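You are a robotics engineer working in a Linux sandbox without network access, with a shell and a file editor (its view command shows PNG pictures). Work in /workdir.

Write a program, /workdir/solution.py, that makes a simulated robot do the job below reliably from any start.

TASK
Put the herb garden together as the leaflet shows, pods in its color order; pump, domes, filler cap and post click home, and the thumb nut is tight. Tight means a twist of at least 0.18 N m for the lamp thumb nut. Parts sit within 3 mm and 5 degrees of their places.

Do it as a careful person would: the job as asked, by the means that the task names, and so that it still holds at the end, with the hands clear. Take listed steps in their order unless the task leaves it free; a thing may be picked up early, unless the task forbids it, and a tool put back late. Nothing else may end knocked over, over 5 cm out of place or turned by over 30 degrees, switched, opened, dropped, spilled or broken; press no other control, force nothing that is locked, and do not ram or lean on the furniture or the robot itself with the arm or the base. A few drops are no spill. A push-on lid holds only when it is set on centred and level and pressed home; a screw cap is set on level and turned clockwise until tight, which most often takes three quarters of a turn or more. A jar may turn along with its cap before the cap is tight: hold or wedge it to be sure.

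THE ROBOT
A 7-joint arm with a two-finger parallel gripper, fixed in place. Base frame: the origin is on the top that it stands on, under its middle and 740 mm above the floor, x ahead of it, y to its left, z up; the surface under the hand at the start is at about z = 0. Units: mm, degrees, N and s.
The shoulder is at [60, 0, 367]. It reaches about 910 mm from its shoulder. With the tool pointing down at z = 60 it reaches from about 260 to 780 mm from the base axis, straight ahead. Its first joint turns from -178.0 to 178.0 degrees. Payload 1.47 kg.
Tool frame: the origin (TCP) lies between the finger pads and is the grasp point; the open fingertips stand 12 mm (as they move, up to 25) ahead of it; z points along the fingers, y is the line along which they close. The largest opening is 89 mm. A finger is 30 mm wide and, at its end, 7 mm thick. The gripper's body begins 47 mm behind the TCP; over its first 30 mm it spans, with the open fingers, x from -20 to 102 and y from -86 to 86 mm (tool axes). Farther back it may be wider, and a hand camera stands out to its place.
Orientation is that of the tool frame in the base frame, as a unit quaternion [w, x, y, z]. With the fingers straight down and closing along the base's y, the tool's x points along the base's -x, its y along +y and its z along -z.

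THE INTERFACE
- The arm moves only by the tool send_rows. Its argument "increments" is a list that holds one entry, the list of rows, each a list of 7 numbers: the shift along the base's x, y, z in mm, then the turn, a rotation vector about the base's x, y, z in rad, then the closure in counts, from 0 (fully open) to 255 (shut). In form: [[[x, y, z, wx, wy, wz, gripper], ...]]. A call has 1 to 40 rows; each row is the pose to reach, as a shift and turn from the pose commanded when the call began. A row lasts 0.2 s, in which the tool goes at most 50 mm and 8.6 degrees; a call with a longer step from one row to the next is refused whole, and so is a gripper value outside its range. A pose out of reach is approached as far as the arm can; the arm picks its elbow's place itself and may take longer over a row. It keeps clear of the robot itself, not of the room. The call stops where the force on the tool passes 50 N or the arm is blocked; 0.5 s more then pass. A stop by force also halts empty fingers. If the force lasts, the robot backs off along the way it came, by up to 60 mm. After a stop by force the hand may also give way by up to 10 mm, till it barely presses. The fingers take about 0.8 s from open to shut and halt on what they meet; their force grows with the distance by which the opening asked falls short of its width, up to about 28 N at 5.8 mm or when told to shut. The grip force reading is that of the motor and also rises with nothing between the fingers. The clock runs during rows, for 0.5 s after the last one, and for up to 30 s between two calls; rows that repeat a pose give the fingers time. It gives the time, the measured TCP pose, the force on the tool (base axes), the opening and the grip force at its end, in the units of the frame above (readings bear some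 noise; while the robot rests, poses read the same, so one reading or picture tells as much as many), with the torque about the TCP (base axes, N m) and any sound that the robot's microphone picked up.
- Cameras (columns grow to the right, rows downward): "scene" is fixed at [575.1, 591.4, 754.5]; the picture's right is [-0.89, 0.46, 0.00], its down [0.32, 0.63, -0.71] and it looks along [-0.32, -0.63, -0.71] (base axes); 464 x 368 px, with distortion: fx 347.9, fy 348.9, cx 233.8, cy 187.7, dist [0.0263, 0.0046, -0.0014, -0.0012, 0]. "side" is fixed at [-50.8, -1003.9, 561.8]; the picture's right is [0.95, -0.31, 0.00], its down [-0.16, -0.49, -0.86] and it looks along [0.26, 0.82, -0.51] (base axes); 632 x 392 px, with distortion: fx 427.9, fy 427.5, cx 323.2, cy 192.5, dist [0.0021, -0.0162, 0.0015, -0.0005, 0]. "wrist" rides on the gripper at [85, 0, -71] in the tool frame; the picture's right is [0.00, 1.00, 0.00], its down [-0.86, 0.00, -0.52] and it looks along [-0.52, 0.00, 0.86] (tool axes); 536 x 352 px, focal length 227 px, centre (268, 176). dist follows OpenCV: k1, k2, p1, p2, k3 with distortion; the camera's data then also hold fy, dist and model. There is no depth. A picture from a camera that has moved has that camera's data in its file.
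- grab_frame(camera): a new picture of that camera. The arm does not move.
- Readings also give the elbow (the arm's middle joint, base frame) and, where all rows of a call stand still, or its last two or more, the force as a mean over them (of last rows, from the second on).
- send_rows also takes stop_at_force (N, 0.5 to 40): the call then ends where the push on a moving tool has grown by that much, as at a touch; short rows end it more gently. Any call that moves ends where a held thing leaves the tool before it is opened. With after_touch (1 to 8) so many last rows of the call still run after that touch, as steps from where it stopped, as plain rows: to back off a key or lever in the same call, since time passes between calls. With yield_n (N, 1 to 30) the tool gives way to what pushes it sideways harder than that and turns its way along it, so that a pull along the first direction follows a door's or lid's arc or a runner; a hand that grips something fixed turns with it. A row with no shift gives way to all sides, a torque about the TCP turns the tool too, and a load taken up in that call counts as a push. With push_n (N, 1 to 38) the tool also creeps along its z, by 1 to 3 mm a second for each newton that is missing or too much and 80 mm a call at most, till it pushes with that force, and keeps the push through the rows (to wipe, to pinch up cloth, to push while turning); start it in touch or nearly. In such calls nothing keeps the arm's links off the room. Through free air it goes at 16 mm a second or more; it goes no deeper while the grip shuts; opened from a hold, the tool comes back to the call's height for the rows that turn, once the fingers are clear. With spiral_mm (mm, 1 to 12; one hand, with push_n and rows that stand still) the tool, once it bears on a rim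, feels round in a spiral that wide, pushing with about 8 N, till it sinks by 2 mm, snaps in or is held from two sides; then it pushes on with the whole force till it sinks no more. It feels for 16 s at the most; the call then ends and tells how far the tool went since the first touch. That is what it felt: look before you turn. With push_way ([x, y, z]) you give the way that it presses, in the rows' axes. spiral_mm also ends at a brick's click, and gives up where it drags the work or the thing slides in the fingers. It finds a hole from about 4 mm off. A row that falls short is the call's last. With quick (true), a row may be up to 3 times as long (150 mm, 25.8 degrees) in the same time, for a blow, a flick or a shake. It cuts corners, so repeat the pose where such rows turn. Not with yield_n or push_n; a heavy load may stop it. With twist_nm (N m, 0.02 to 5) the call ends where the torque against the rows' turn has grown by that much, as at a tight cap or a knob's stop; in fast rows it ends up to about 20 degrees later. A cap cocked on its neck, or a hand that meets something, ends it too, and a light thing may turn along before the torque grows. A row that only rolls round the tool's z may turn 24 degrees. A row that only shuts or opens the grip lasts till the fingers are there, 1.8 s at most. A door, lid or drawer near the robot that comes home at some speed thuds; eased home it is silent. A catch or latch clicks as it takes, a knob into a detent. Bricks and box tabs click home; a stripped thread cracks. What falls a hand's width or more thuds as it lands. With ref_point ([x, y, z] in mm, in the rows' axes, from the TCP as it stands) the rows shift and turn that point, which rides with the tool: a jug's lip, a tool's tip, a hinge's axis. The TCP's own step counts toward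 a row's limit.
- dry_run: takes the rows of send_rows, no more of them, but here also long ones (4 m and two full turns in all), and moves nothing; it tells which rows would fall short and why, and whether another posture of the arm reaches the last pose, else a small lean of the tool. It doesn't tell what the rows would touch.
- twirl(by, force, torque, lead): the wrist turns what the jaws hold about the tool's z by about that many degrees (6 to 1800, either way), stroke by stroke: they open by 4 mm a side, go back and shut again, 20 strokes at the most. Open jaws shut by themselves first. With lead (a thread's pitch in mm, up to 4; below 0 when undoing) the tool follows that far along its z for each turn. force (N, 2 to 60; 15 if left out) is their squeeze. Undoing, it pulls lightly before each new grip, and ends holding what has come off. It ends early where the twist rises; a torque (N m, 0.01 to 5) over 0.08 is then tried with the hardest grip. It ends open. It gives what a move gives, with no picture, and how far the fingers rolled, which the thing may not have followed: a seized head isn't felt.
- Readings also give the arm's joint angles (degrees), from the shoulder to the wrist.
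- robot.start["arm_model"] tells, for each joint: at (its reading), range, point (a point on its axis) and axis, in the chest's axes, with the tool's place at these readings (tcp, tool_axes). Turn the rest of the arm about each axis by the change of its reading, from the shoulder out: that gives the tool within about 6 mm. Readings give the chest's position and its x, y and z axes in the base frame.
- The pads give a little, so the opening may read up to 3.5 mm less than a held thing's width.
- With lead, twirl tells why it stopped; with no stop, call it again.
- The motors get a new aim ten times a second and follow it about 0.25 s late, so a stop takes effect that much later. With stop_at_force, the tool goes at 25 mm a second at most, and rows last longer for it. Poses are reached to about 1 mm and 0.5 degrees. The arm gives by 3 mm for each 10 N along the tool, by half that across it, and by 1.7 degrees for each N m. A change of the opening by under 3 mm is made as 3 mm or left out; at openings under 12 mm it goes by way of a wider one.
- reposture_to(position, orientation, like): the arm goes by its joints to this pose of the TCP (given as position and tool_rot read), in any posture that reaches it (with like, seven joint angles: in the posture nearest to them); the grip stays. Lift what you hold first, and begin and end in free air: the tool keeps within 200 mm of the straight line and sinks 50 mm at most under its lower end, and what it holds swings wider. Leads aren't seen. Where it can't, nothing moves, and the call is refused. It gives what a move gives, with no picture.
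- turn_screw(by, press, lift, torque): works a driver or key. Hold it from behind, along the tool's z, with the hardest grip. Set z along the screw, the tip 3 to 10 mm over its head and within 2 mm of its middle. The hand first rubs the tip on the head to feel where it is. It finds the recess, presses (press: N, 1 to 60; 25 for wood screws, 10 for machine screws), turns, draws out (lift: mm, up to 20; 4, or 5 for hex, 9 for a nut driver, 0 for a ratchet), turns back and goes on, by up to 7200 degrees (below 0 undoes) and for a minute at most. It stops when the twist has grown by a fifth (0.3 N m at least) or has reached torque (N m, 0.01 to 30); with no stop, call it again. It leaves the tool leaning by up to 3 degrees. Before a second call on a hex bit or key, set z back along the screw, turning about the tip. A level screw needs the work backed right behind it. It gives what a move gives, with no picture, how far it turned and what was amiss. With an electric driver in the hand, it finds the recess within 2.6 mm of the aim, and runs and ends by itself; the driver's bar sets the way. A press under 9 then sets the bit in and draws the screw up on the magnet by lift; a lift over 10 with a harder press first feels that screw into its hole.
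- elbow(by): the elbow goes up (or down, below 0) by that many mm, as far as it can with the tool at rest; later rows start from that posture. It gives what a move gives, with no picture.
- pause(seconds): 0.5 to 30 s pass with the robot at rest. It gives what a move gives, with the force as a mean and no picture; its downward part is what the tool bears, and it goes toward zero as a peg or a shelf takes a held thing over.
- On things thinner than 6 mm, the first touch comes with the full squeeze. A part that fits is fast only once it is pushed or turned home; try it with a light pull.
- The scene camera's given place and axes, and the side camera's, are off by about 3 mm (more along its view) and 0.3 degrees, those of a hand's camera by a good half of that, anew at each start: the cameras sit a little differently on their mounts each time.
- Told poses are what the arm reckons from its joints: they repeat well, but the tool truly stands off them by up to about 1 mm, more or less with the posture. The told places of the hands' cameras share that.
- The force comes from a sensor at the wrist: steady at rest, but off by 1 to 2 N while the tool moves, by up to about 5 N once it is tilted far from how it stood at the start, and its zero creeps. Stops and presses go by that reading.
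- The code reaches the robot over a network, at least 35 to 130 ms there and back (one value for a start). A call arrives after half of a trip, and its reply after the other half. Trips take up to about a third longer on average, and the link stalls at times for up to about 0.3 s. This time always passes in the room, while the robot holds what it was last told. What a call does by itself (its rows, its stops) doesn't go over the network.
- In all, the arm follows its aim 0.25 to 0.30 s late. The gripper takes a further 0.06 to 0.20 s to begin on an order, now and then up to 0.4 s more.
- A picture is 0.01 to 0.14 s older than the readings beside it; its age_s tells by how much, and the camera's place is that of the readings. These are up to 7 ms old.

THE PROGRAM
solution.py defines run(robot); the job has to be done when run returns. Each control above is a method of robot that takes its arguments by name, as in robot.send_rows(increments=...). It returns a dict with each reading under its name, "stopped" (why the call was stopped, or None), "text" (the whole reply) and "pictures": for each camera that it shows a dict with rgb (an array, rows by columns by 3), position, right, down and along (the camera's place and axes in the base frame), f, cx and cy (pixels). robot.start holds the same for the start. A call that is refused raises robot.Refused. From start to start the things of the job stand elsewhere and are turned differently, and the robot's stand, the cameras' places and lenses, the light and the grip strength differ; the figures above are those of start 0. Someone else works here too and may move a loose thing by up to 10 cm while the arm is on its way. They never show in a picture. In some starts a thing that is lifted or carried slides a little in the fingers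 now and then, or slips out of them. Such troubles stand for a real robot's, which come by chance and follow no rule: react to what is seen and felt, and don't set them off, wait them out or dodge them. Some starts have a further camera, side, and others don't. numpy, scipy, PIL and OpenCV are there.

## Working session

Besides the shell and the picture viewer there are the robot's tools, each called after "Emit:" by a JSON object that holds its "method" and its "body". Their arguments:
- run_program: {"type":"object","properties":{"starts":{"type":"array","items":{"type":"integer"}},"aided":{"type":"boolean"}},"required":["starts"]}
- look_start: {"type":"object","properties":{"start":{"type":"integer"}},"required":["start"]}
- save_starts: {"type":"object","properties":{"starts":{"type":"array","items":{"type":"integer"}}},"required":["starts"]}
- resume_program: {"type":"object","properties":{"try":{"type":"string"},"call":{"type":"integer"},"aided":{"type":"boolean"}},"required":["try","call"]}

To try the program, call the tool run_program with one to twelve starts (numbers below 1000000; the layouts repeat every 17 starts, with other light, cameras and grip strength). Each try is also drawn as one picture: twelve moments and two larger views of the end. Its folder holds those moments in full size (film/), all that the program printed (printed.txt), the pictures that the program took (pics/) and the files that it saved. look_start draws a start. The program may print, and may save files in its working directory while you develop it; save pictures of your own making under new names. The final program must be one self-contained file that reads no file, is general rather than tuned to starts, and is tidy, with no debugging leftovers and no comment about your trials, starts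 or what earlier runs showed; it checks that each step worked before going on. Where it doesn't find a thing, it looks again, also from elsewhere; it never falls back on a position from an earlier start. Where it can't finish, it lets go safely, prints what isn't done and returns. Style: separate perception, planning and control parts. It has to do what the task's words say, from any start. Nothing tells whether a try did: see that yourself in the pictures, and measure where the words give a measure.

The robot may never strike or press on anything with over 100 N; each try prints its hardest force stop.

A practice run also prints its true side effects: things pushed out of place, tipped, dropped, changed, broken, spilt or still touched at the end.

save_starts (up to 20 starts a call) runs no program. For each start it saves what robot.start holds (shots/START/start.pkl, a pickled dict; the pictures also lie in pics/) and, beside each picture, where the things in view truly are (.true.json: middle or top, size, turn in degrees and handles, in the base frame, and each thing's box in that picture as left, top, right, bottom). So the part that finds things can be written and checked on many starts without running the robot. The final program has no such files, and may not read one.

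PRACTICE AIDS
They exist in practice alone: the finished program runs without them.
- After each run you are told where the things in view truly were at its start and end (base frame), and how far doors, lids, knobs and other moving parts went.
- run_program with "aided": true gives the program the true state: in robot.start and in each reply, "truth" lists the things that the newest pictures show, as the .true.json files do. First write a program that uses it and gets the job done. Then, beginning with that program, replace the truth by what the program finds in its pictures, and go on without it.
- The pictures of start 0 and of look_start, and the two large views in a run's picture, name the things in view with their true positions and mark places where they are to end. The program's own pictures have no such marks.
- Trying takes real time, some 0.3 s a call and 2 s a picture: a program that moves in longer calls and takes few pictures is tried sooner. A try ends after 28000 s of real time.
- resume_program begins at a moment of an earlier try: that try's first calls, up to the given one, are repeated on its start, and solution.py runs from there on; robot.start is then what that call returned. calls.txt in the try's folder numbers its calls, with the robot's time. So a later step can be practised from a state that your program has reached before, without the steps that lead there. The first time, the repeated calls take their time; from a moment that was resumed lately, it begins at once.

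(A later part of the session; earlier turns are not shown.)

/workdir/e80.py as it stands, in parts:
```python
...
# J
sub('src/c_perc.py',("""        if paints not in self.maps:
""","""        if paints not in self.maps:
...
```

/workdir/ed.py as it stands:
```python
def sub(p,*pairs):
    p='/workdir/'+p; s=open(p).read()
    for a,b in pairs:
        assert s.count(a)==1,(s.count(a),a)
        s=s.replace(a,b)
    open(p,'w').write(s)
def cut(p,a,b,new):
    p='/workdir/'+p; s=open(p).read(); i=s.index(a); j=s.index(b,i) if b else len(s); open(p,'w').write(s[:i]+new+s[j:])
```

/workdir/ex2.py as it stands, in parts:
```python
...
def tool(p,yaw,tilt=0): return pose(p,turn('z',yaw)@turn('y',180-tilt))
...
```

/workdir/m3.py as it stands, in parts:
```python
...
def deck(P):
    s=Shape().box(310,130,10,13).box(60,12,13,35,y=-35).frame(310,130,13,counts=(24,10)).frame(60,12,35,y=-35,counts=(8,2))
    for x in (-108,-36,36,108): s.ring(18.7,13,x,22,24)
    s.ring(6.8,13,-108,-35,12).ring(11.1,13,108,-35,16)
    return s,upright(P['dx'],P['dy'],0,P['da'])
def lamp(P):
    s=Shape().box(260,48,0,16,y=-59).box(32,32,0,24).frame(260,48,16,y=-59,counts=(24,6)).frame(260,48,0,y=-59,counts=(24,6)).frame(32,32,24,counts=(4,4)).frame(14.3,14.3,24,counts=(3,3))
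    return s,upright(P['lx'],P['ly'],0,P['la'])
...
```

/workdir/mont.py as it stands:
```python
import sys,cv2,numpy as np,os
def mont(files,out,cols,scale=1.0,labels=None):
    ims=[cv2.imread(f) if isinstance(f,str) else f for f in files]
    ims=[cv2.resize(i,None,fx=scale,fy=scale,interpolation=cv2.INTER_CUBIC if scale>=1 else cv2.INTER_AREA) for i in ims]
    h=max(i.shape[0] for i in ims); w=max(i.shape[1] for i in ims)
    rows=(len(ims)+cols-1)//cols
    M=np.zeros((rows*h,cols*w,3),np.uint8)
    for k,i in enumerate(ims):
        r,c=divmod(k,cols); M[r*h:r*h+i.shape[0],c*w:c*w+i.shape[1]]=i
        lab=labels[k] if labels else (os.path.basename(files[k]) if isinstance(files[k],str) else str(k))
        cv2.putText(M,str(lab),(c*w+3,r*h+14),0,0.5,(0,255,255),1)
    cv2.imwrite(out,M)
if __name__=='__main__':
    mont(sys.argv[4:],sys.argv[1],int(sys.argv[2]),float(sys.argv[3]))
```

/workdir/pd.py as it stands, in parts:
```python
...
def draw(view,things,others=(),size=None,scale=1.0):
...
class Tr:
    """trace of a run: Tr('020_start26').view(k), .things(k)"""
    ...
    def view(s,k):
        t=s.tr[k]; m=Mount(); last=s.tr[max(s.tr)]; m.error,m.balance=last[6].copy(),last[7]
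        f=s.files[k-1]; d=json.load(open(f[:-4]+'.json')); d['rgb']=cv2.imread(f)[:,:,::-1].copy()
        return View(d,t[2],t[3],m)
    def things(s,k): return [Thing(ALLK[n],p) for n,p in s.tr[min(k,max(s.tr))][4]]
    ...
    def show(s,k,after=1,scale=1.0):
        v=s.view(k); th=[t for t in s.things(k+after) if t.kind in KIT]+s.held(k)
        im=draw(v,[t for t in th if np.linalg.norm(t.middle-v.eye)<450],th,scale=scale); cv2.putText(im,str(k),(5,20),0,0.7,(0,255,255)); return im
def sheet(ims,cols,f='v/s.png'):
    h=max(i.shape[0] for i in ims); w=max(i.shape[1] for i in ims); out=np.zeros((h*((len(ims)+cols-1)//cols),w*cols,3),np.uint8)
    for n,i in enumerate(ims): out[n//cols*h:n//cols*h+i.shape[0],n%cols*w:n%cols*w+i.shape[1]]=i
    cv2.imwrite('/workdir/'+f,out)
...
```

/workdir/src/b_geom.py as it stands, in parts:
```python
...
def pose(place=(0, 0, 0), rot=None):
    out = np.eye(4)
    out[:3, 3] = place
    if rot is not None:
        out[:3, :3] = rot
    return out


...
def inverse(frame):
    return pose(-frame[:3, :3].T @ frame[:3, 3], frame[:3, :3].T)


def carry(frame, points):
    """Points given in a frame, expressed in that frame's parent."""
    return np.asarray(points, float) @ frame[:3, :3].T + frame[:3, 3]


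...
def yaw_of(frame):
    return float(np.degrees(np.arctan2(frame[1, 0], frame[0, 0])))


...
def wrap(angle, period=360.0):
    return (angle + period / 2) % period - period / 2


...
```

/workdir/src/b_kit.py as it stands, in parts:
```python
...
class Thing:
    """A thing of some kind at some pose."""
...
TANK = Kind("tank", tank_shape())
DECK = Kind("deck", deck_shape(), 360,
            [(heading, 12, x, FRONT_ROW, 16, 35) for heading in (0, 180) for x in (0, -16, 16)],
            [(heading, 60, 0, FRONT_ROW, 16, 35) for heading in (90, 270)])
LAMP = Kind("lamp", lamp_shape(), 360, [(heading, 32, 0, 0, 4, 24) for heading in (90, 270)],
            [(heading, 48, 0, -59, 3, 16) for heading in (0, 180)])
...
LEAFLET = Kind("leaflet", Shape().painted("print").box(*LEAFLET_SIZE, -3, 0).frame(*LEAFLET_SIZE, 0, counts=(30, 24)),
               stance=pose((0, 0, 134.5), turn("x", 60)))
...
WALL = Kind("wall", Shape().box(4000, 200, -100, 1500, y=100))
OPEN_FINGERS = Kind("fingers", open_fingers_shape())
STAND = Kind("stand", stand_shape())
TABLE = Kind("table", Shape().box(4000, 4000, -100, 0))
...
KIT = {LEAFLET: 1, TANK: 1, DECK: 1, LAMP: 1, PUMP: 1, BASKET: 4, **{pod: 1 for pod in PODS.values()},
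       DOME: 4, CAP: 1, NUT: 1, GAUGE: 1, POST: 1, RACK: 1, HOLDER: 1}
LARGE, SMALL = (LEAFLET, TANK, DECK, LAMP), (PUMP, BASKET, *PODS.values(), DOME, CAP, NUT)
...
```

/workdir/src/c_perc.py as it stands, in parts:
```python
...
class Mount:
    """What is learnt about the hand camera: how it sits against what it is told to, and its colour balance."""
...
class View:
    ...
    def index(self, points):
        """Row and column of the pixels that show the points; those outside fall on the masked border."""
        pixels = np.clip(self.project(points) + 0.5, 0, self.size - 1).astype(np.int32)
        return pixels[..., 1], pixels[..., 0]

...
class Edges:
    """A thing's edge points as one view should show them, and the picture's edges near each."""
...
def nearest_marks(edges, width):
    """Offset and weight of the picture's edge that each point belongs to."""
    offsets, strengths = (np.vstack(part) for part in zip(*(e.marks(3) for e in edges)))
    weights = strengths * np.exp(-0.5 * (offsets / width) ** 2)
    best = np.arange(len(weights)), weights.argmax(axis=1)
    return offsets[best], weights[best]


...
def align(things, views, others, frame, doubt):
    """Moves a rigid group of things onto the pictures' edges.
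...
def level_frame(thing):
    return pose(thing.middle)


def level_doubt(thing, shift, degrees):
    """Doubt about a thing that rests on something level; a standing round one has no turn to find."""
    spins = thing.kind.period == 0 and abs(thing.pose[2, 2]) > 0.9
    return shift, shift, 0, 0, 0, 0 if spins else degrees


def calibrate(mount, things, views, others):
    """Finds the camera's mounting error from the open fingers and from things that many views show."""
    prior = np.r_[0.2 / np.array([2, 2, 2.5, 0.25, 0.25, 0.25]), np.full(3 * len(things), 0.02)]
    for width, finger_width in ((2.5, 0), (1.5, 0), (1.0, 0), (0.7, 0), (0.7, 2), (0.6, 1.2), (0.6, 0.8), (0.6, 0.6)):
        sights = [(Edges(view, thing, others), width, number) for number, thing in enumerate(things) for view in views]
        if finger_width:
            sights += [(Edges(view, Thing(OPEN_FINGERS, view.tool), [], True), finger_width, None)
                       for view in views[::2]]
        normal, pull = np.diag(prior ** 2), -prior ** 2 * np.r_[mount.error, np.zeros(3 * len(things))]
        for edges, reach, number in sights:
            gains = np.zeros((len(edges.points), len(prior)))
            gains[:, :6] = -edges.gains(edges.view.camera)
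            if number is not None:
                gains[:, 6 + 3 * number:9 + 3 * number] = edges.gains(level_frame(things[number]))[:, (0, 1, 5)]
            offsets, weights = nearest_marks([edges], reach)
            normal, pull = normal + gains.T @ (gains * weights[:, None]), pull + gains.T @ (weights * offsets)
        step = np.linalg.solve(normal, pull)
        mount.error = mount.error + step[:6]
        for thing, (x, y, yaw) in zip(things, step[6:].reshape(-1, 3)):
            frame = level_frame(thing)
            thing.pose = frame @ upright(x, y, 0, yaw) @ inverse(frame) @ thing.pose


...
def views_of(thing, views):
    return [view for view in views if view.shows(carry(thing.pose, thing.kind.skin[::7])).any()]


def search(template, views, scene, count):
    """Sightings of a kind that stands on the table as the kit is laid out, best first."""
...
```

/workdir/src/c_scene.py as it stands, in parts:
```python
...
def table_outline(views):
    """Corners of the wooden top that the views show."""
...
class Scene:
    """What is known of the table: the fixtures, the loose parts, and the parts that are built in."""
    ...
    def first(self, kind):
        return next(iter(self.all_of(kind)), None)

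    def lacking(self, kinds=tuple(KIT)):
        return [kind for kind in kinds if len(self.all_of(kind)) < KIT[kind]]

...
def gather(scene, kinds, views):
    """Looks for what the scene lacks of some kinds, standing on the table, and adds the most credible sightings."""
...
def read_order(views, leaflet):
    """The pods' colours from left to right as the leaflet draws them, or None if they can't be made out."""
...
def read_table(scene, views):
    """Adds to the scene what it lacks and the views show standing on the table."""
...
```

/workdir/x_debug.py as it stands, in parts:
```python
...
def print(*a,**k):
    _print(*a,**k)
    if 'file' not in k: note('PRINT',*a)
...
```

```bash
cd /workdir && cat > t107.py <<'E'
exec(open('pd.py').read())
T=Tr('045_start217')
th=T.things(18)
tank=[t for t in th if t.kind is TANK][0]; deck=[t for t in th if t.kind is DECK][0]; lamp=[t for t in th if t.kind is LAMP][0]
bl=[t for t in th if t.kind not in (TABLE,WALL)]
views={k:T.view(k) for k in [*range(1,18),22,23,37,38,39,40,41,42,43,44]}
def per(views,m=None):
    for k,v in views.items():
        if m: v.mount=m
        out=[]
        for t in (tank,deck,lamp):
            if k>17 and t is deck: continue
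            s=Thing(t.kind,t.pose)
            f=align([s],[v],[b for b in bl if b is not t],level_frame(s),level_doubt(s,5,1.5))
            if f.count>30: out.append('%s %s %.1f s%.2f n%d'%(t.kind.name,np.round(s.pose[:2,3]-t.pose[:2,3],1),wrap(yaw_of(s.pose)-yaw_of(t.pose)),f.support,f.count))
        print(k,np.round(v.tool[:3,3]),'%4.0f'%yaw_of(v.tool),' | '.join(out))
print(tank.pose[:3,3],deck.pose[:3,3],lamp.pose[:3,3])
per(views)
m=Mount(); m.balance=views[1].mount.balance; m.error=views[1].mount.error.copy()
for v in views.values(): v.mount=m
with np.printoptions(precision=2):
  for i in range(3):
    calibrate(m,[tank,deck,lamp],[views[k] for k in range(1,18)],bl); print(m.error,tank.pose[:3,3],deck.pose[:3,3],lamp.pose[:3,3])
  for i in range(3):
    calibrate(m,[tank,lamp],list(views.values()),[b for b in bl]); print(m.error,tank.pose[:3,3],deck.pose[:3,3],lamp.pose[:3,3])
per(views)
E
OMP_NUM_THREADS=1 timeout 500 python3 t107.py
```

```text
[ 134.1 -229.5   -0. ] [327.   88.9   0. ] [ 434.  -237.1    0. ]
1 [ -31. -387.  353.]  155 tank [0.2 0.1] -0.0 s0.93 n95 | deck [0.6 0.9] 0.1 s0.98 n36
2 [ 142. -390.  352.] -180 tank [ 0.2 -0.2] -0.0 s0.87 n131 | deck [0.1 0.2] 0.1 s0.91 n180 | lamp [-0.1 -0.1] -0.2 s0.88 n52
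3 [ 299. -319.  352.] -155 tank [ 0.1 -0.1] 0.0 s0.84 n132 | deck [0.3 0.1] -0.0 s0.91 n129 | lamp [-0.2 -0. ] 0.3 s0.87 n53
4 [ 410. -190.  352.] -130 tank [-0.3 -0.1] 0.0 s0.86 n83 | deck [-0.2 -0. ] 0.0 s0.91 n150 | lamp [-0.5 -0. ] 0.1 s0.86 n36
5 [457. -23. 353.] -105 tank [ 1.2 -0.1] 1.7 s0.66 n73 | deck [ 0.5 -0.3] 0.0 s0.88 n208 | lamp [0.2 0. ] -0.1 s0.83 n52
6 [429. 147. 353.]  -80 deck [-0.2 -0. ] -0.0 s0.90 n225
7 [333. 290. 353.]  -55 deck [-0.3 -0.2] -0.0 s0.88 n222
8 [185. 378. 352.]  -30 deck [0.1 0.1] 0.0 s0.91 n123
9 [ 13. 395. 353.]   -5 deck [-0.1 -0. ] 0.1 s0.92 n67
10 [570. 326. 312.]  130 deck [6.2 0.4] -0.2 s0.81 n209
11 [ 597. -279.  313.]   70 tank [ 5.1 -4.6] 0.1 s0.79 n105 | deck [ 2.6 -6. ] 0.1 s0.85 n64 | lamp [ 2.1 -5.6] 0.1 s0.90 n58
12 [ 468. -447.  312.]   50 tank [ 3.  -5.2] -0.3 s0.78 n116 | lamp [ 0.3 -5.4] 0.1 s0.84 n58
13 [ 291. -559.  312.]   30 tank [ 3.8 -5.6] 0.1 s0.57 n116
14 [  86. -604.  312.]   10 tank [-3.8 -5.1] -0.2 s0.79 n102
15 [576. -53. 253.] -150 
16 [570. -56. 252.]   30 tank [ 3.6 -2.9] 0.3 s0.85 n91 | deck [ 0.9 -4.3] -0.0 s0.85 n206 | lamp [ 0.7 -3.5] 0.3 s0.78 n58
17 [568.  -1. 245.]  120 lamp [ 0.1 -5. ] -0.4 s0.77 n58
22 [ 133. -224.  173.]  -79 tank [-3.2  0.4] -0.1 s0.69 n142
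23 [ 131. -224.  170.]  -80 tank [-3.4  0.9] -0.2 s0.59 n140
37 [  57. -244.  326.]    0 tank [-2.2 -3. ] -0.2 s0.85 n133
38 [ 211. -244.  326.]  180 tank [0.5 0.7] -0.1 s0.80 n131 | lamp [ 0.3 -0.2] 0.7 s0.90 n53
39 [344.  92. 294.]  -60 
40 [346.  88. 294.]  120 tank [3.6 0.3] -0.0 s0.71 n94 | lamp [ 2.2 -0.9] -0.1 s0.83 n51
41 [343.  89. 294.]   30 tank [ 0.3 -1.2] -0.6 s0.67 n60 | lamp [ 0.3 -2.3] -0.3 s0.87 n51
42 [394. 116. 245.]   30 tank [2.3 0.8] -0.6 s0.77 n73 | lamp [-0.2 -0.9] -0.7 s0.81 n58
43 [375.  46. 246.]  -60 
44 [324. 135. 245.]  120 tank [ 2.  -1.4] 0.2 s0.79 n86 | lamp [ 1.1 -0.6] -0.2 s0.79 n51
[-2.14 -0.34 -3.59  0.07 -0.23 -0.1 ] [ 133.42 -230.53   -0.  ] [328.32  88.19   0.  ] [ 434.35 -239.46    0.  ]
[-2.21 -0.48 -3.59  0.05 -0.22 -0.1 ] [ 133.43 -230.55   -0.  ] [328.34  88.22   0.  ] [ 434.36 -239.45    0.  ]
[-2.21 -0.48 -3.59  0.05 -0.22 -0.1 ] [ 133.43 -230.55   -0.  ] [328.34  88.22   0.  ] [ 434.36 -239.45    0.  ]
[-2.73 -1.11 -3.08 -0.05 -0.17 -0.15] [ 133.24 -230.77   -0.  ] [328.34  88.22   0.  ] [ 434.1  -239.41    0.  ]
[-2.73 -1.11 -3.08 -0.05 -0.17 -0.15] [ 133.24 -230.77   -0.  ] [328.34  88.22   0.  ] [ 434.1  -239.41    0.  ]
[-2.73 -1.11 -3.08 -0.05 -0.17 -0.15] [ 133.24 -230.77   -0.  ] [328.34  88.22   0.  ] [ 434.1  -239.41    0.  ]
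1 [ -31. -387.  353.]  155 tank [-0.1  0.3] 0.2 s0.92 n94 | deck [-0.6  0.6] 0.3 s0.98 n36
2 [ 142. -390.  352.] -180 tank [ 0.  -0.3] 0.2 s0.90 n131 | deck [-0.4  0.2] 0.3 s0.88 n181 | lamp [0.7 0.2] -0.3 s0.88 n52
3 [ 299. -319.  352.] -155 tank [ 0.5 -0.3] 0.2 s0.87 n132 | deck [-0.2  0.1] 0.2 s0.90 n130 | lamp [0.4 0.1] 0.2 s0.87 n53
4 [ 410. -190.  352.] -130 tank [ 0.6 -0.3] 0.2 s0.88 n83 | deck [-0.3 -0. ] 0.2 s0.92 n149 | lamp [ 0.2 -0.1] 0.1 s0.86 n36
5 [457. -23. 353.] -105 tank [2.1 0.3] -0.2 s0.69 n74 | deck [ 0.6 -0.3] 0.2 s0.92 n208 | lamp [1.  0.2] -0.2 s0.84 n52
6 [429. 147. 353.]  -80 deck [0.2 0. ] 0.1 s0.93 n225
7 [333. 290. 353.]  -55 deck [0.  0.3] 0.1 s0.91 n222
8 [185. 378. 352.]  -30 deck [0.1 1.1] 0.1 s0.93 n123
9 [ 13. 395. 353.]   -5 deck [-0.7  1.3] 0.2 s0.92 n68
10 [570. 326. 312.]  130 deck [0.7 0.3] -0.1 s0.91 n209
11 [ 597. -279.  313.]   70 tank [ 1.7 -0.3] 0.1 s0.81 n106 | deck [ 0.4 -1.6] 0.1 s0.88 n64 | lamp [-0. -1.] 0.0 s0.91 n58
12 [ 468. -447.  312.]   50 tank [1.1 0.1] -0.1 s0.76 n116 | lamp [-0.  -0.1] 0.0 s0.85 n58
13 [ 291. -559.  312.]   30 tank [-0. -1.] 0.1 s0.82 n116
14 [  86. -604.  312.]   10 tank [-1.  -0.4] 0.1 s0.84 n102
15 [576. -53. 253.] -150 
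16 [570. -56. 252.]   30 tank [2.2 1. ] 0.3 s0.89 n91 | deck [ 0.1 -0. ] -0.0 s0.91 n206 | lamp [0.2 0.6] 0.3 s0.79 n58
17 [568.  -1. 245.]  120 lamp [-2.3  0.1] -0.6 s0.76 n58
22 [ 133. -224.  173.]  -79 tank [-0.1 -0.2] 0.0 s0.76 n142
23 [ 131. -224.  170.]  -80 tank [-0.2  0.2] -0.1 s0.68 n140
37 [  57. -244.  326.]    0 tank [ 0.1 -0.1] -0.0 s0.88 n132
38 [ 211. -244.  326.]  180 tank [0.1 0.4] 0.0 s0.86 n132 | lamp [ 0.3 -0.4] 0.6 s0.89 n53
39 [344.  92. 294.]  -60 
40 [346.  88. 294.]  120 tank [0.1 1.1] 0.1 s0.77 n92 | lamp [-0.5 -0.2] -0.1 s0.83 n51
41 [343.  89. 294.]   30 tank [0.1 1.5] -0.3 s0.68 n59 | lamp [0.  0.9] -0.3 s0.88 n51
42 [394. 116. 245.]   30 tank [0.6 3. ] -0.3 s0.85 n72 | lamp [-0.4  2.5] -0.7 s0.81 n58
43 [375.  46. 246.]  -60 
44 [324. 135. 245.]  120 tank [-1.1  0.3] 0.2 s0.80 n85 | lamp [-1.7  0.5] -0.3 s0.79 n51
```

```bash
cd /workdir && cp -r src backup/src_045 && python3 - <<'E'
from ed import sub
sub('src/c_perc.py',('''def calibrate(mount, things, views, others):
    """Finds the camera's mounting error from the open fingers and from things that many views show."""
    prior = np.r_[0.2 / np.array([2, 2, 2.5, 0.25, 0.25, 0.25]), np.full(3 * len(things), 0.02)]
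    for width, finger_width in ((2.5, 0), (1.5, 0), (1.0, 0), (0.7, 0), (0.7, 2), (0.6, 1.2), (0.6, 0.8), (0.6, 0.6)):
        sights = [(Edges(view, thing, others), width, number) for number, thing in enumerate(things) for view in views]
        if finger_width:
            sights += [(Edges(view, Thing(OPEN_FINGERS, view.tool), [], True), finger_width, None)
                       for view in views[::2]]
        normal, pull = np.diag(prior ** 2), -prior ** 2 * np.r_[mount.error, np.zeros(3 * len(things))]
        for edges, reach, number in sights:
            gains = np.zeros((len(edges.points), len(prior)))
            gains[:, :6] = -edges.gains(edges.view.camera)
            if number is not None:
                gains[:, 6 + 3 * number:9 + 3 * number] = edges.gains(level_frame(things[number]))[:, (0, 1, 5)]
            offsets, weights = nearest_marks([edges], reach)
''','''def near_match(edges, width):
    return edges, *nearest_marks([edges], width)


def far_match(view, thing, others):
    """A thing's edges in a view, and the offsets and weights of the picture's edges, which may lie far from them."""
    seen, others = Thing(thing.kind, thing.pose), [other for other in others if other is not thing]
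    fit = align([seen], [view], others, level_frame(seen), level_doubt(seen, 12, 2))
    edges, offsets, weights = near_match(Edges(view, seen, others), 0.8)
    moves = edges.points - carry(thing.pose @ inverse(seen.pose), edges.points)
    return edges, offsets + (moves * edges.slopes).sum(axis=1), weights * (fit.support > 0.6 and fit.count > 45)


def calibrate(mount, things, views, others):
    """Finds the camera's mounting error from the open fingers and from things that many views show."""
    prior = np.r_[0.2 / np.array([2, 2, 2.5, 0.25, 0.25, 0.25]), np.full(3 * len(things), 0.02)]
    for width, finger_width in ((None, 0), (None, 0), (1.5, 0), (1, 0), (0.7, 0), (0.7, 2), (0.6, 1.2), (0.6, 0.6)):
        sights = [(near_match(Edges(view, thing, others), width) if width else far_match(view, thing, others), number)
                  for number, thing in enumerate(things) for view in views]
        if finger_width:
            sights += [(near_match(Edges(view, Thing(OPEN_FINGERS, view.tool), [], True), finger_width), None)
                       for view in views[::2]]
        normal, pull = np.diag(prior ** 2), -prior ** 2 * np.r_[mount.error, np.zeros(3 * len(things))]
        for (edges, offsets, weights), number in sights:
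            gains = np.zeros((len(edges.points), len(prior)))
            gains[:, :6] = -edges.gains(edges.view.camera)
            if number is not None:
                gains[:, 6 + 3 * number:9 + 3 * number] = edges.gains(level_frame(things[number]))[:, (0, 1, 5)]
'''))
E
cat > t108.py <<'E'
exec(open('pd.py').read())
import re
rng=np.random.default_rng(int(sys.argv[1]))
for run in sys.argv[2:]:
  for d in sorted(glob.glob(f'runs/{run}*')):
    if not os.path.exists(d+'/trace.pkl'): continue
    T=Tr(os.path.basename(d)); n=int(re.search(r'survey (\d+) pics',open(d+'/log.txt').read()).group(1))
    old=T.view(1).mount.error.copy(); out=[]
    ks=[k for k in range(1,n+1) if T.tr[k][2][2,3]>300]
    for trial in range(3):
        th=T.things(n+1); bl=[t for t in th if t.kind not in (TABLE,WALL) and (t.kind in LARGE or t.kind is STAND)]
        big=[t for t in th if t.kind in (TANK,DECK,LAMP)]
        m=Mount(); m.balance=T.view(1).mount.balance
        if trial: m.error=old+np.r_[rng.choice([-1,1],3)*(4,4,6),rng.choice([-1,1],3)*0.3]
        views=[T.view(k) for k in ks]
        for v in views: v.mount=m
        for t in big: align([t],views_of(t,views),bl,level_frame(t),level_doubt(t,10,3))
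        t0=time.process_time(); calibrate(m,big,views,bl); out.append(m.error.copy()); dt=time.process_time()-t0
    with np.printoptions(precision=2): print(d[5:],len(ks),'old',old,'new-old',out[0]-old,'pert',np.abs(out[1]-out[0])[:3].max().round(2),np.abs(out[2]-out[0])[:3].max().round(2),'%.1fs'%dt,flush=True)
E
(OMP_NUM_THREADS=1 timeout 560 python3 t108.py 1 045 > a.log 2>&1 &) ; OMP_NUM_THREADS=1 timeout 560 python3 t108.py 2 042 > b.log 2>&1; sleep 20; cat a.log b.log
```

```text
045_start216 14 old [-1.19  0.58  3.66  0.02  0.19  0.22] new-old [ 0.05  0.04  0.    0.   -0.   -0.  ] pert 0.0 0.0 1.0s
045_start217 14 old [-1.44  1.11 -1.22  0.11 -0.08 -0.3 ] new-old [-0.7  -1.51 -2.3  -0.04 -0.16  0.21] pert 0.0 0.0 1.0s
045_start218 14 old [ 0.89  1.41  0.3   0.07 -0.08 -0.22] new-old [ 0.   -0.01 -0.01 -0.   -0.   -0.  ] pert 0.0 0.0 1.0s
045_start219 14 old [ 0.14 -0.28  1.75 -0.04 -0.04  0.17] new-old [-0.03  0.01 -0.01  0.    0.    0.  ] pert 0.0 0.0 1.0s
045_start220 14 old [ 1.13  0.85  0.93  0.3   0.19 -0.01] new-old [ 0.06  0.    0.01  0.   -0.   -0.  ] pert 0.01 0.01 1.0s
045_start221 15 old [ 0.31  0.19  0.26  0.04  0.   -0.07] new-old [-0.03 -0.    0.02  0.    0.    0.  ] pert 0.0 0.0 1.1s
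045_start222 14 old [-0.96  1.31  3.68 -0.02  0.08 -0.09] new-old [-0.   -0.04  0.   -0.   -0.    0.  ] pert 0.0 0.0 1.0s
045_start229 14 old [-1.13 -0.98 -3.76 -0.    0.14  0.06] new-old [ 0.02  0.04  0.02  0.01 -0.   -0.  ] pert 0.0 0.0 1.0s
042_start200 14 old [-0.75  0.61  2.13 -0.12 -0.08 -0.08] new-old [ 0.01 -0.02  0.05 -0.   -0.   -0.  ] pert 0.0 0.0 1.0s
042_start201 14 old [-0.7  -1.23  1.58 -0.13  0.22  0.07] new-old [ 0.01  0.02  0.02  0.   -0.    0.  ] pert 0.0 0.0 1.1s
042_start202 14 old [-0.89 -0.34  1.65 -0.04 -0.12 -0.27] new-old [ 0.01 -0.01 -0.01 -0.   -0.   -0.  ] pert 0.0 0.0 1.0s
042_start203 14 old [ 1.85 -1.34  2.45  0.07  0.03  0.02] new-old [ 0.01 -0.    0.01 -0.   -0.   -0.  ] pert 0.0 0.0 1.0s
042_start204 14 old [-1.2  -1.43 -1.41 -0.15 -0.03  0.01] new-old [-0.02 -0.    0.03  0.    0.    0.  ] pert 0.0 0.0 1.0s
042_start205 14 old [ 0.02  0.23 -0.4  -0.05 -0.1  -0.06] new-old [ 0.02  0.01  0.01  0.   -0.   -0.  ] pert 0.0 0.0 1.0s
042_start206 13 old [ 0.39 -0.05  1.42 -0.02  0.03 -0.19] new-old [0.   0.05 0.02 0.01 0.   0.  ] pert 0.0 0.0 0.9s
042_start207 14 old [-0.55 -0.96  2.02 -0.02  0.14 -0.15] new-old [ 0.   -0.01  0.01 -0.   -0.    0.  ] pert 0.0 0.0 1.0s
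```

```bash
cd /workdir && cat > t109.py <<'E'
exec(open('pd.py').read())
import re
rng=np.random.default_rng(1)
for d in sorted(glob.glob('runs/04[25]*'))[int(sys.argv[1])::5]:
    T=Tr(os.path.basename(d)); n=int(re.search(r'survey (\d+) pics',open(d+'/log.txt').read()).group(1))
    ks=[k for k in range(1,n+1) if T.tr[k][2][2,3]>300]
    m=Mount(); m.balance=T.view(1).mount.balance
    m.error=T.view(1).mount.error+np.r_[rng.choice([-1,1],3)*(4,4,6),rng.choice([-1,1],3)*0.3]
    views=[T.view(k) for k in ks]
    for v in views: v.mount=m
    sc=Scene(table_outline(views[:9])); gather(sc,LARGE,views); print(d,'lack',[k.name for k in sc.lacking(LARGE)],end=' ')
    calibrate(m,[t for t in sc.things if t.kind in (TANK,DECK,LAMP)],views,sc.blinds); read_table(sc,views)
    ref=T.things(n+1)
    print('lack',[k.name for k in sc.lacking()],m.error-T.view(1).mount.error,'worst',max((round(min(np.linalg.norm(t.middle-r.middle) for r in ref if r.kind is t.kind),1),t.kind.name) for t in sc.things if t.kind in KIT),read_order(views,sc.first(LEAFLET)),flush=True)
E
(OMP_NUM_THREADS=1 timeout 570 python3 t109.py 0 > a.log 2>&1 &)
cat > t110.py <<'E'
exec(open('pd.py').read())
import re
ims=[]
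for d in sorted(glob.glob('runs/04[025]*')):
    if not os.path.exists(d+'/trace.pkl'): continue
    T=Tr(os.path.basename(d)); log=open(d+'/log.txt').read()
    head=log[:log.index('plan basket 1')]; k=int(re.findall(r'sight pic (\d+) deck',head)[-1])
    v=T.view(k); th=T.things(k+1)
    if '217' in d: v.mount.error=np.array([-2.14,-.4,-3.52,.07,-.24,-.09])
    tank=[t for t in th if t.kind is TANK][0]; deck=[t for t in th if t.kind is DECK][0]; bl=[t for t in th if t.kind not in (TABLE,WALL)]
    fd=align([deck],[v],bl,level_frame(deck),level_doubt(deck,3,1))
    ft=align([tank],[v],bl,deck.pose,(12,4,0,0,0,0.5))
    off=(inverse(tank.pose)@deck.pose)[:2,3]
    print(d[5:],k,'rel yaw %4.0f'%wrap(yaw_of(v.tool)-yaw_of(tank.pose)),'deck s%.2f'%fd.support,'tank s%.2f n%d'%(ft.support,ft.count),off)
    im=draw(v,[tank],bl); cv2.putText(im,d[-3:],(5,20),0,0.7,(0,255,255)); ims.append(cv2.resize(im,None,fx=.6,fy=.6,interpolation=cv2.INTER_AREA))
sheet(ims,5)
E
OMP_NUM_THREADS=1 timeout 500 python3 t110.py
```

```text
040_start105 23 rel yaw    1 deck s0.71 tank s0.82 n32 [-0.  -0.6]
040_start113 31 rel yaw    0 deck s0.57 tank s0.73 n31 [0.2 0.7]
040_start130 34 rel yaw   -0 deck s0.64 tank s0.68 n32 [0.8 0.3]
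040_start82 23 rel yaw   -0 deck s0.71 tank s0.92 n32 [-0.2  0.1]
040_start83 23 rel yaw   -0 deck s0.61 tank s0.66 n33 [1.2 1.3]
040_start86 24 rel yaw    0 deck s0.68 tank s0.93 n32 [ 0.8 -0.2]
040_start88 23 rel yaw   -0 deck s0.62 tank s0.78 n32 [ 0.5 -0.6]
040_start90 24 rel yaw    0 deck s0.70 tank s0.93 n32 [ 0.2 -0.6]
042_start200 27 rel yaw -180 deck s0.78 tank s0.93 n32 [-0.2 -0.7]
042_start201 24 rel yaw   -0 deck s0.75 tank s0.93 n32 [0.6 0.6]
042_start202 23 rel yaw   -0 deck s0.78 tank s0.81 n32 [0.8 0.2]
042_start203 25 rel yaw   -0 deck s0.72 tank s0.90 n32 [ 0.1 -0.4]
042_start204 27 rel yaw   -0 deck s0.72 tank s0.88 n32 [ 0.3 -0.4]
042_start205 31 rel yaw   -0 deck s0.72 tank s0.91 n32 [ 0.7 -0.1]
042_start206 27 rel yaw    0 deck s0.73 tank s0.88 n32 [ 0.1 -0.1]
042_start207 23 rel yaw   -0 deck s0.70 tank s0.87 n32 [0.2 0.1]
045_start216 24 rel yaw    0 deck s0.64 tank s0.84 n31 [0.  0.6]
045_start217 51 rel yaw -180 deck s0.68 tank s0.93 n25 [-10.5   0.6]
045_start218 40 rel yaw   -0 deck s0.75 tank s0.90 n31 [0.7 0.6]
045_start219 24 rel yaw   -0 deck s0.74 tank s0.82 n31 [1.  0.7]
045_start220 24 rel yaw   -0 deck s0.71 tank s0.80 n32 [ 1.  -0.3]
045_start221 30 rel yaw   -1 deck s0.73 tank s0.89 n32 [-0.1 -0.5]
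045_start222 25 rel yaw   -0 deck s0.71 tank s0.91 n32 [ 1.3 -0.2]
045_start229 25 rel yaw   -0 deck s0.78 tank s0.96 n32 [ 0.9 -0.8]
```

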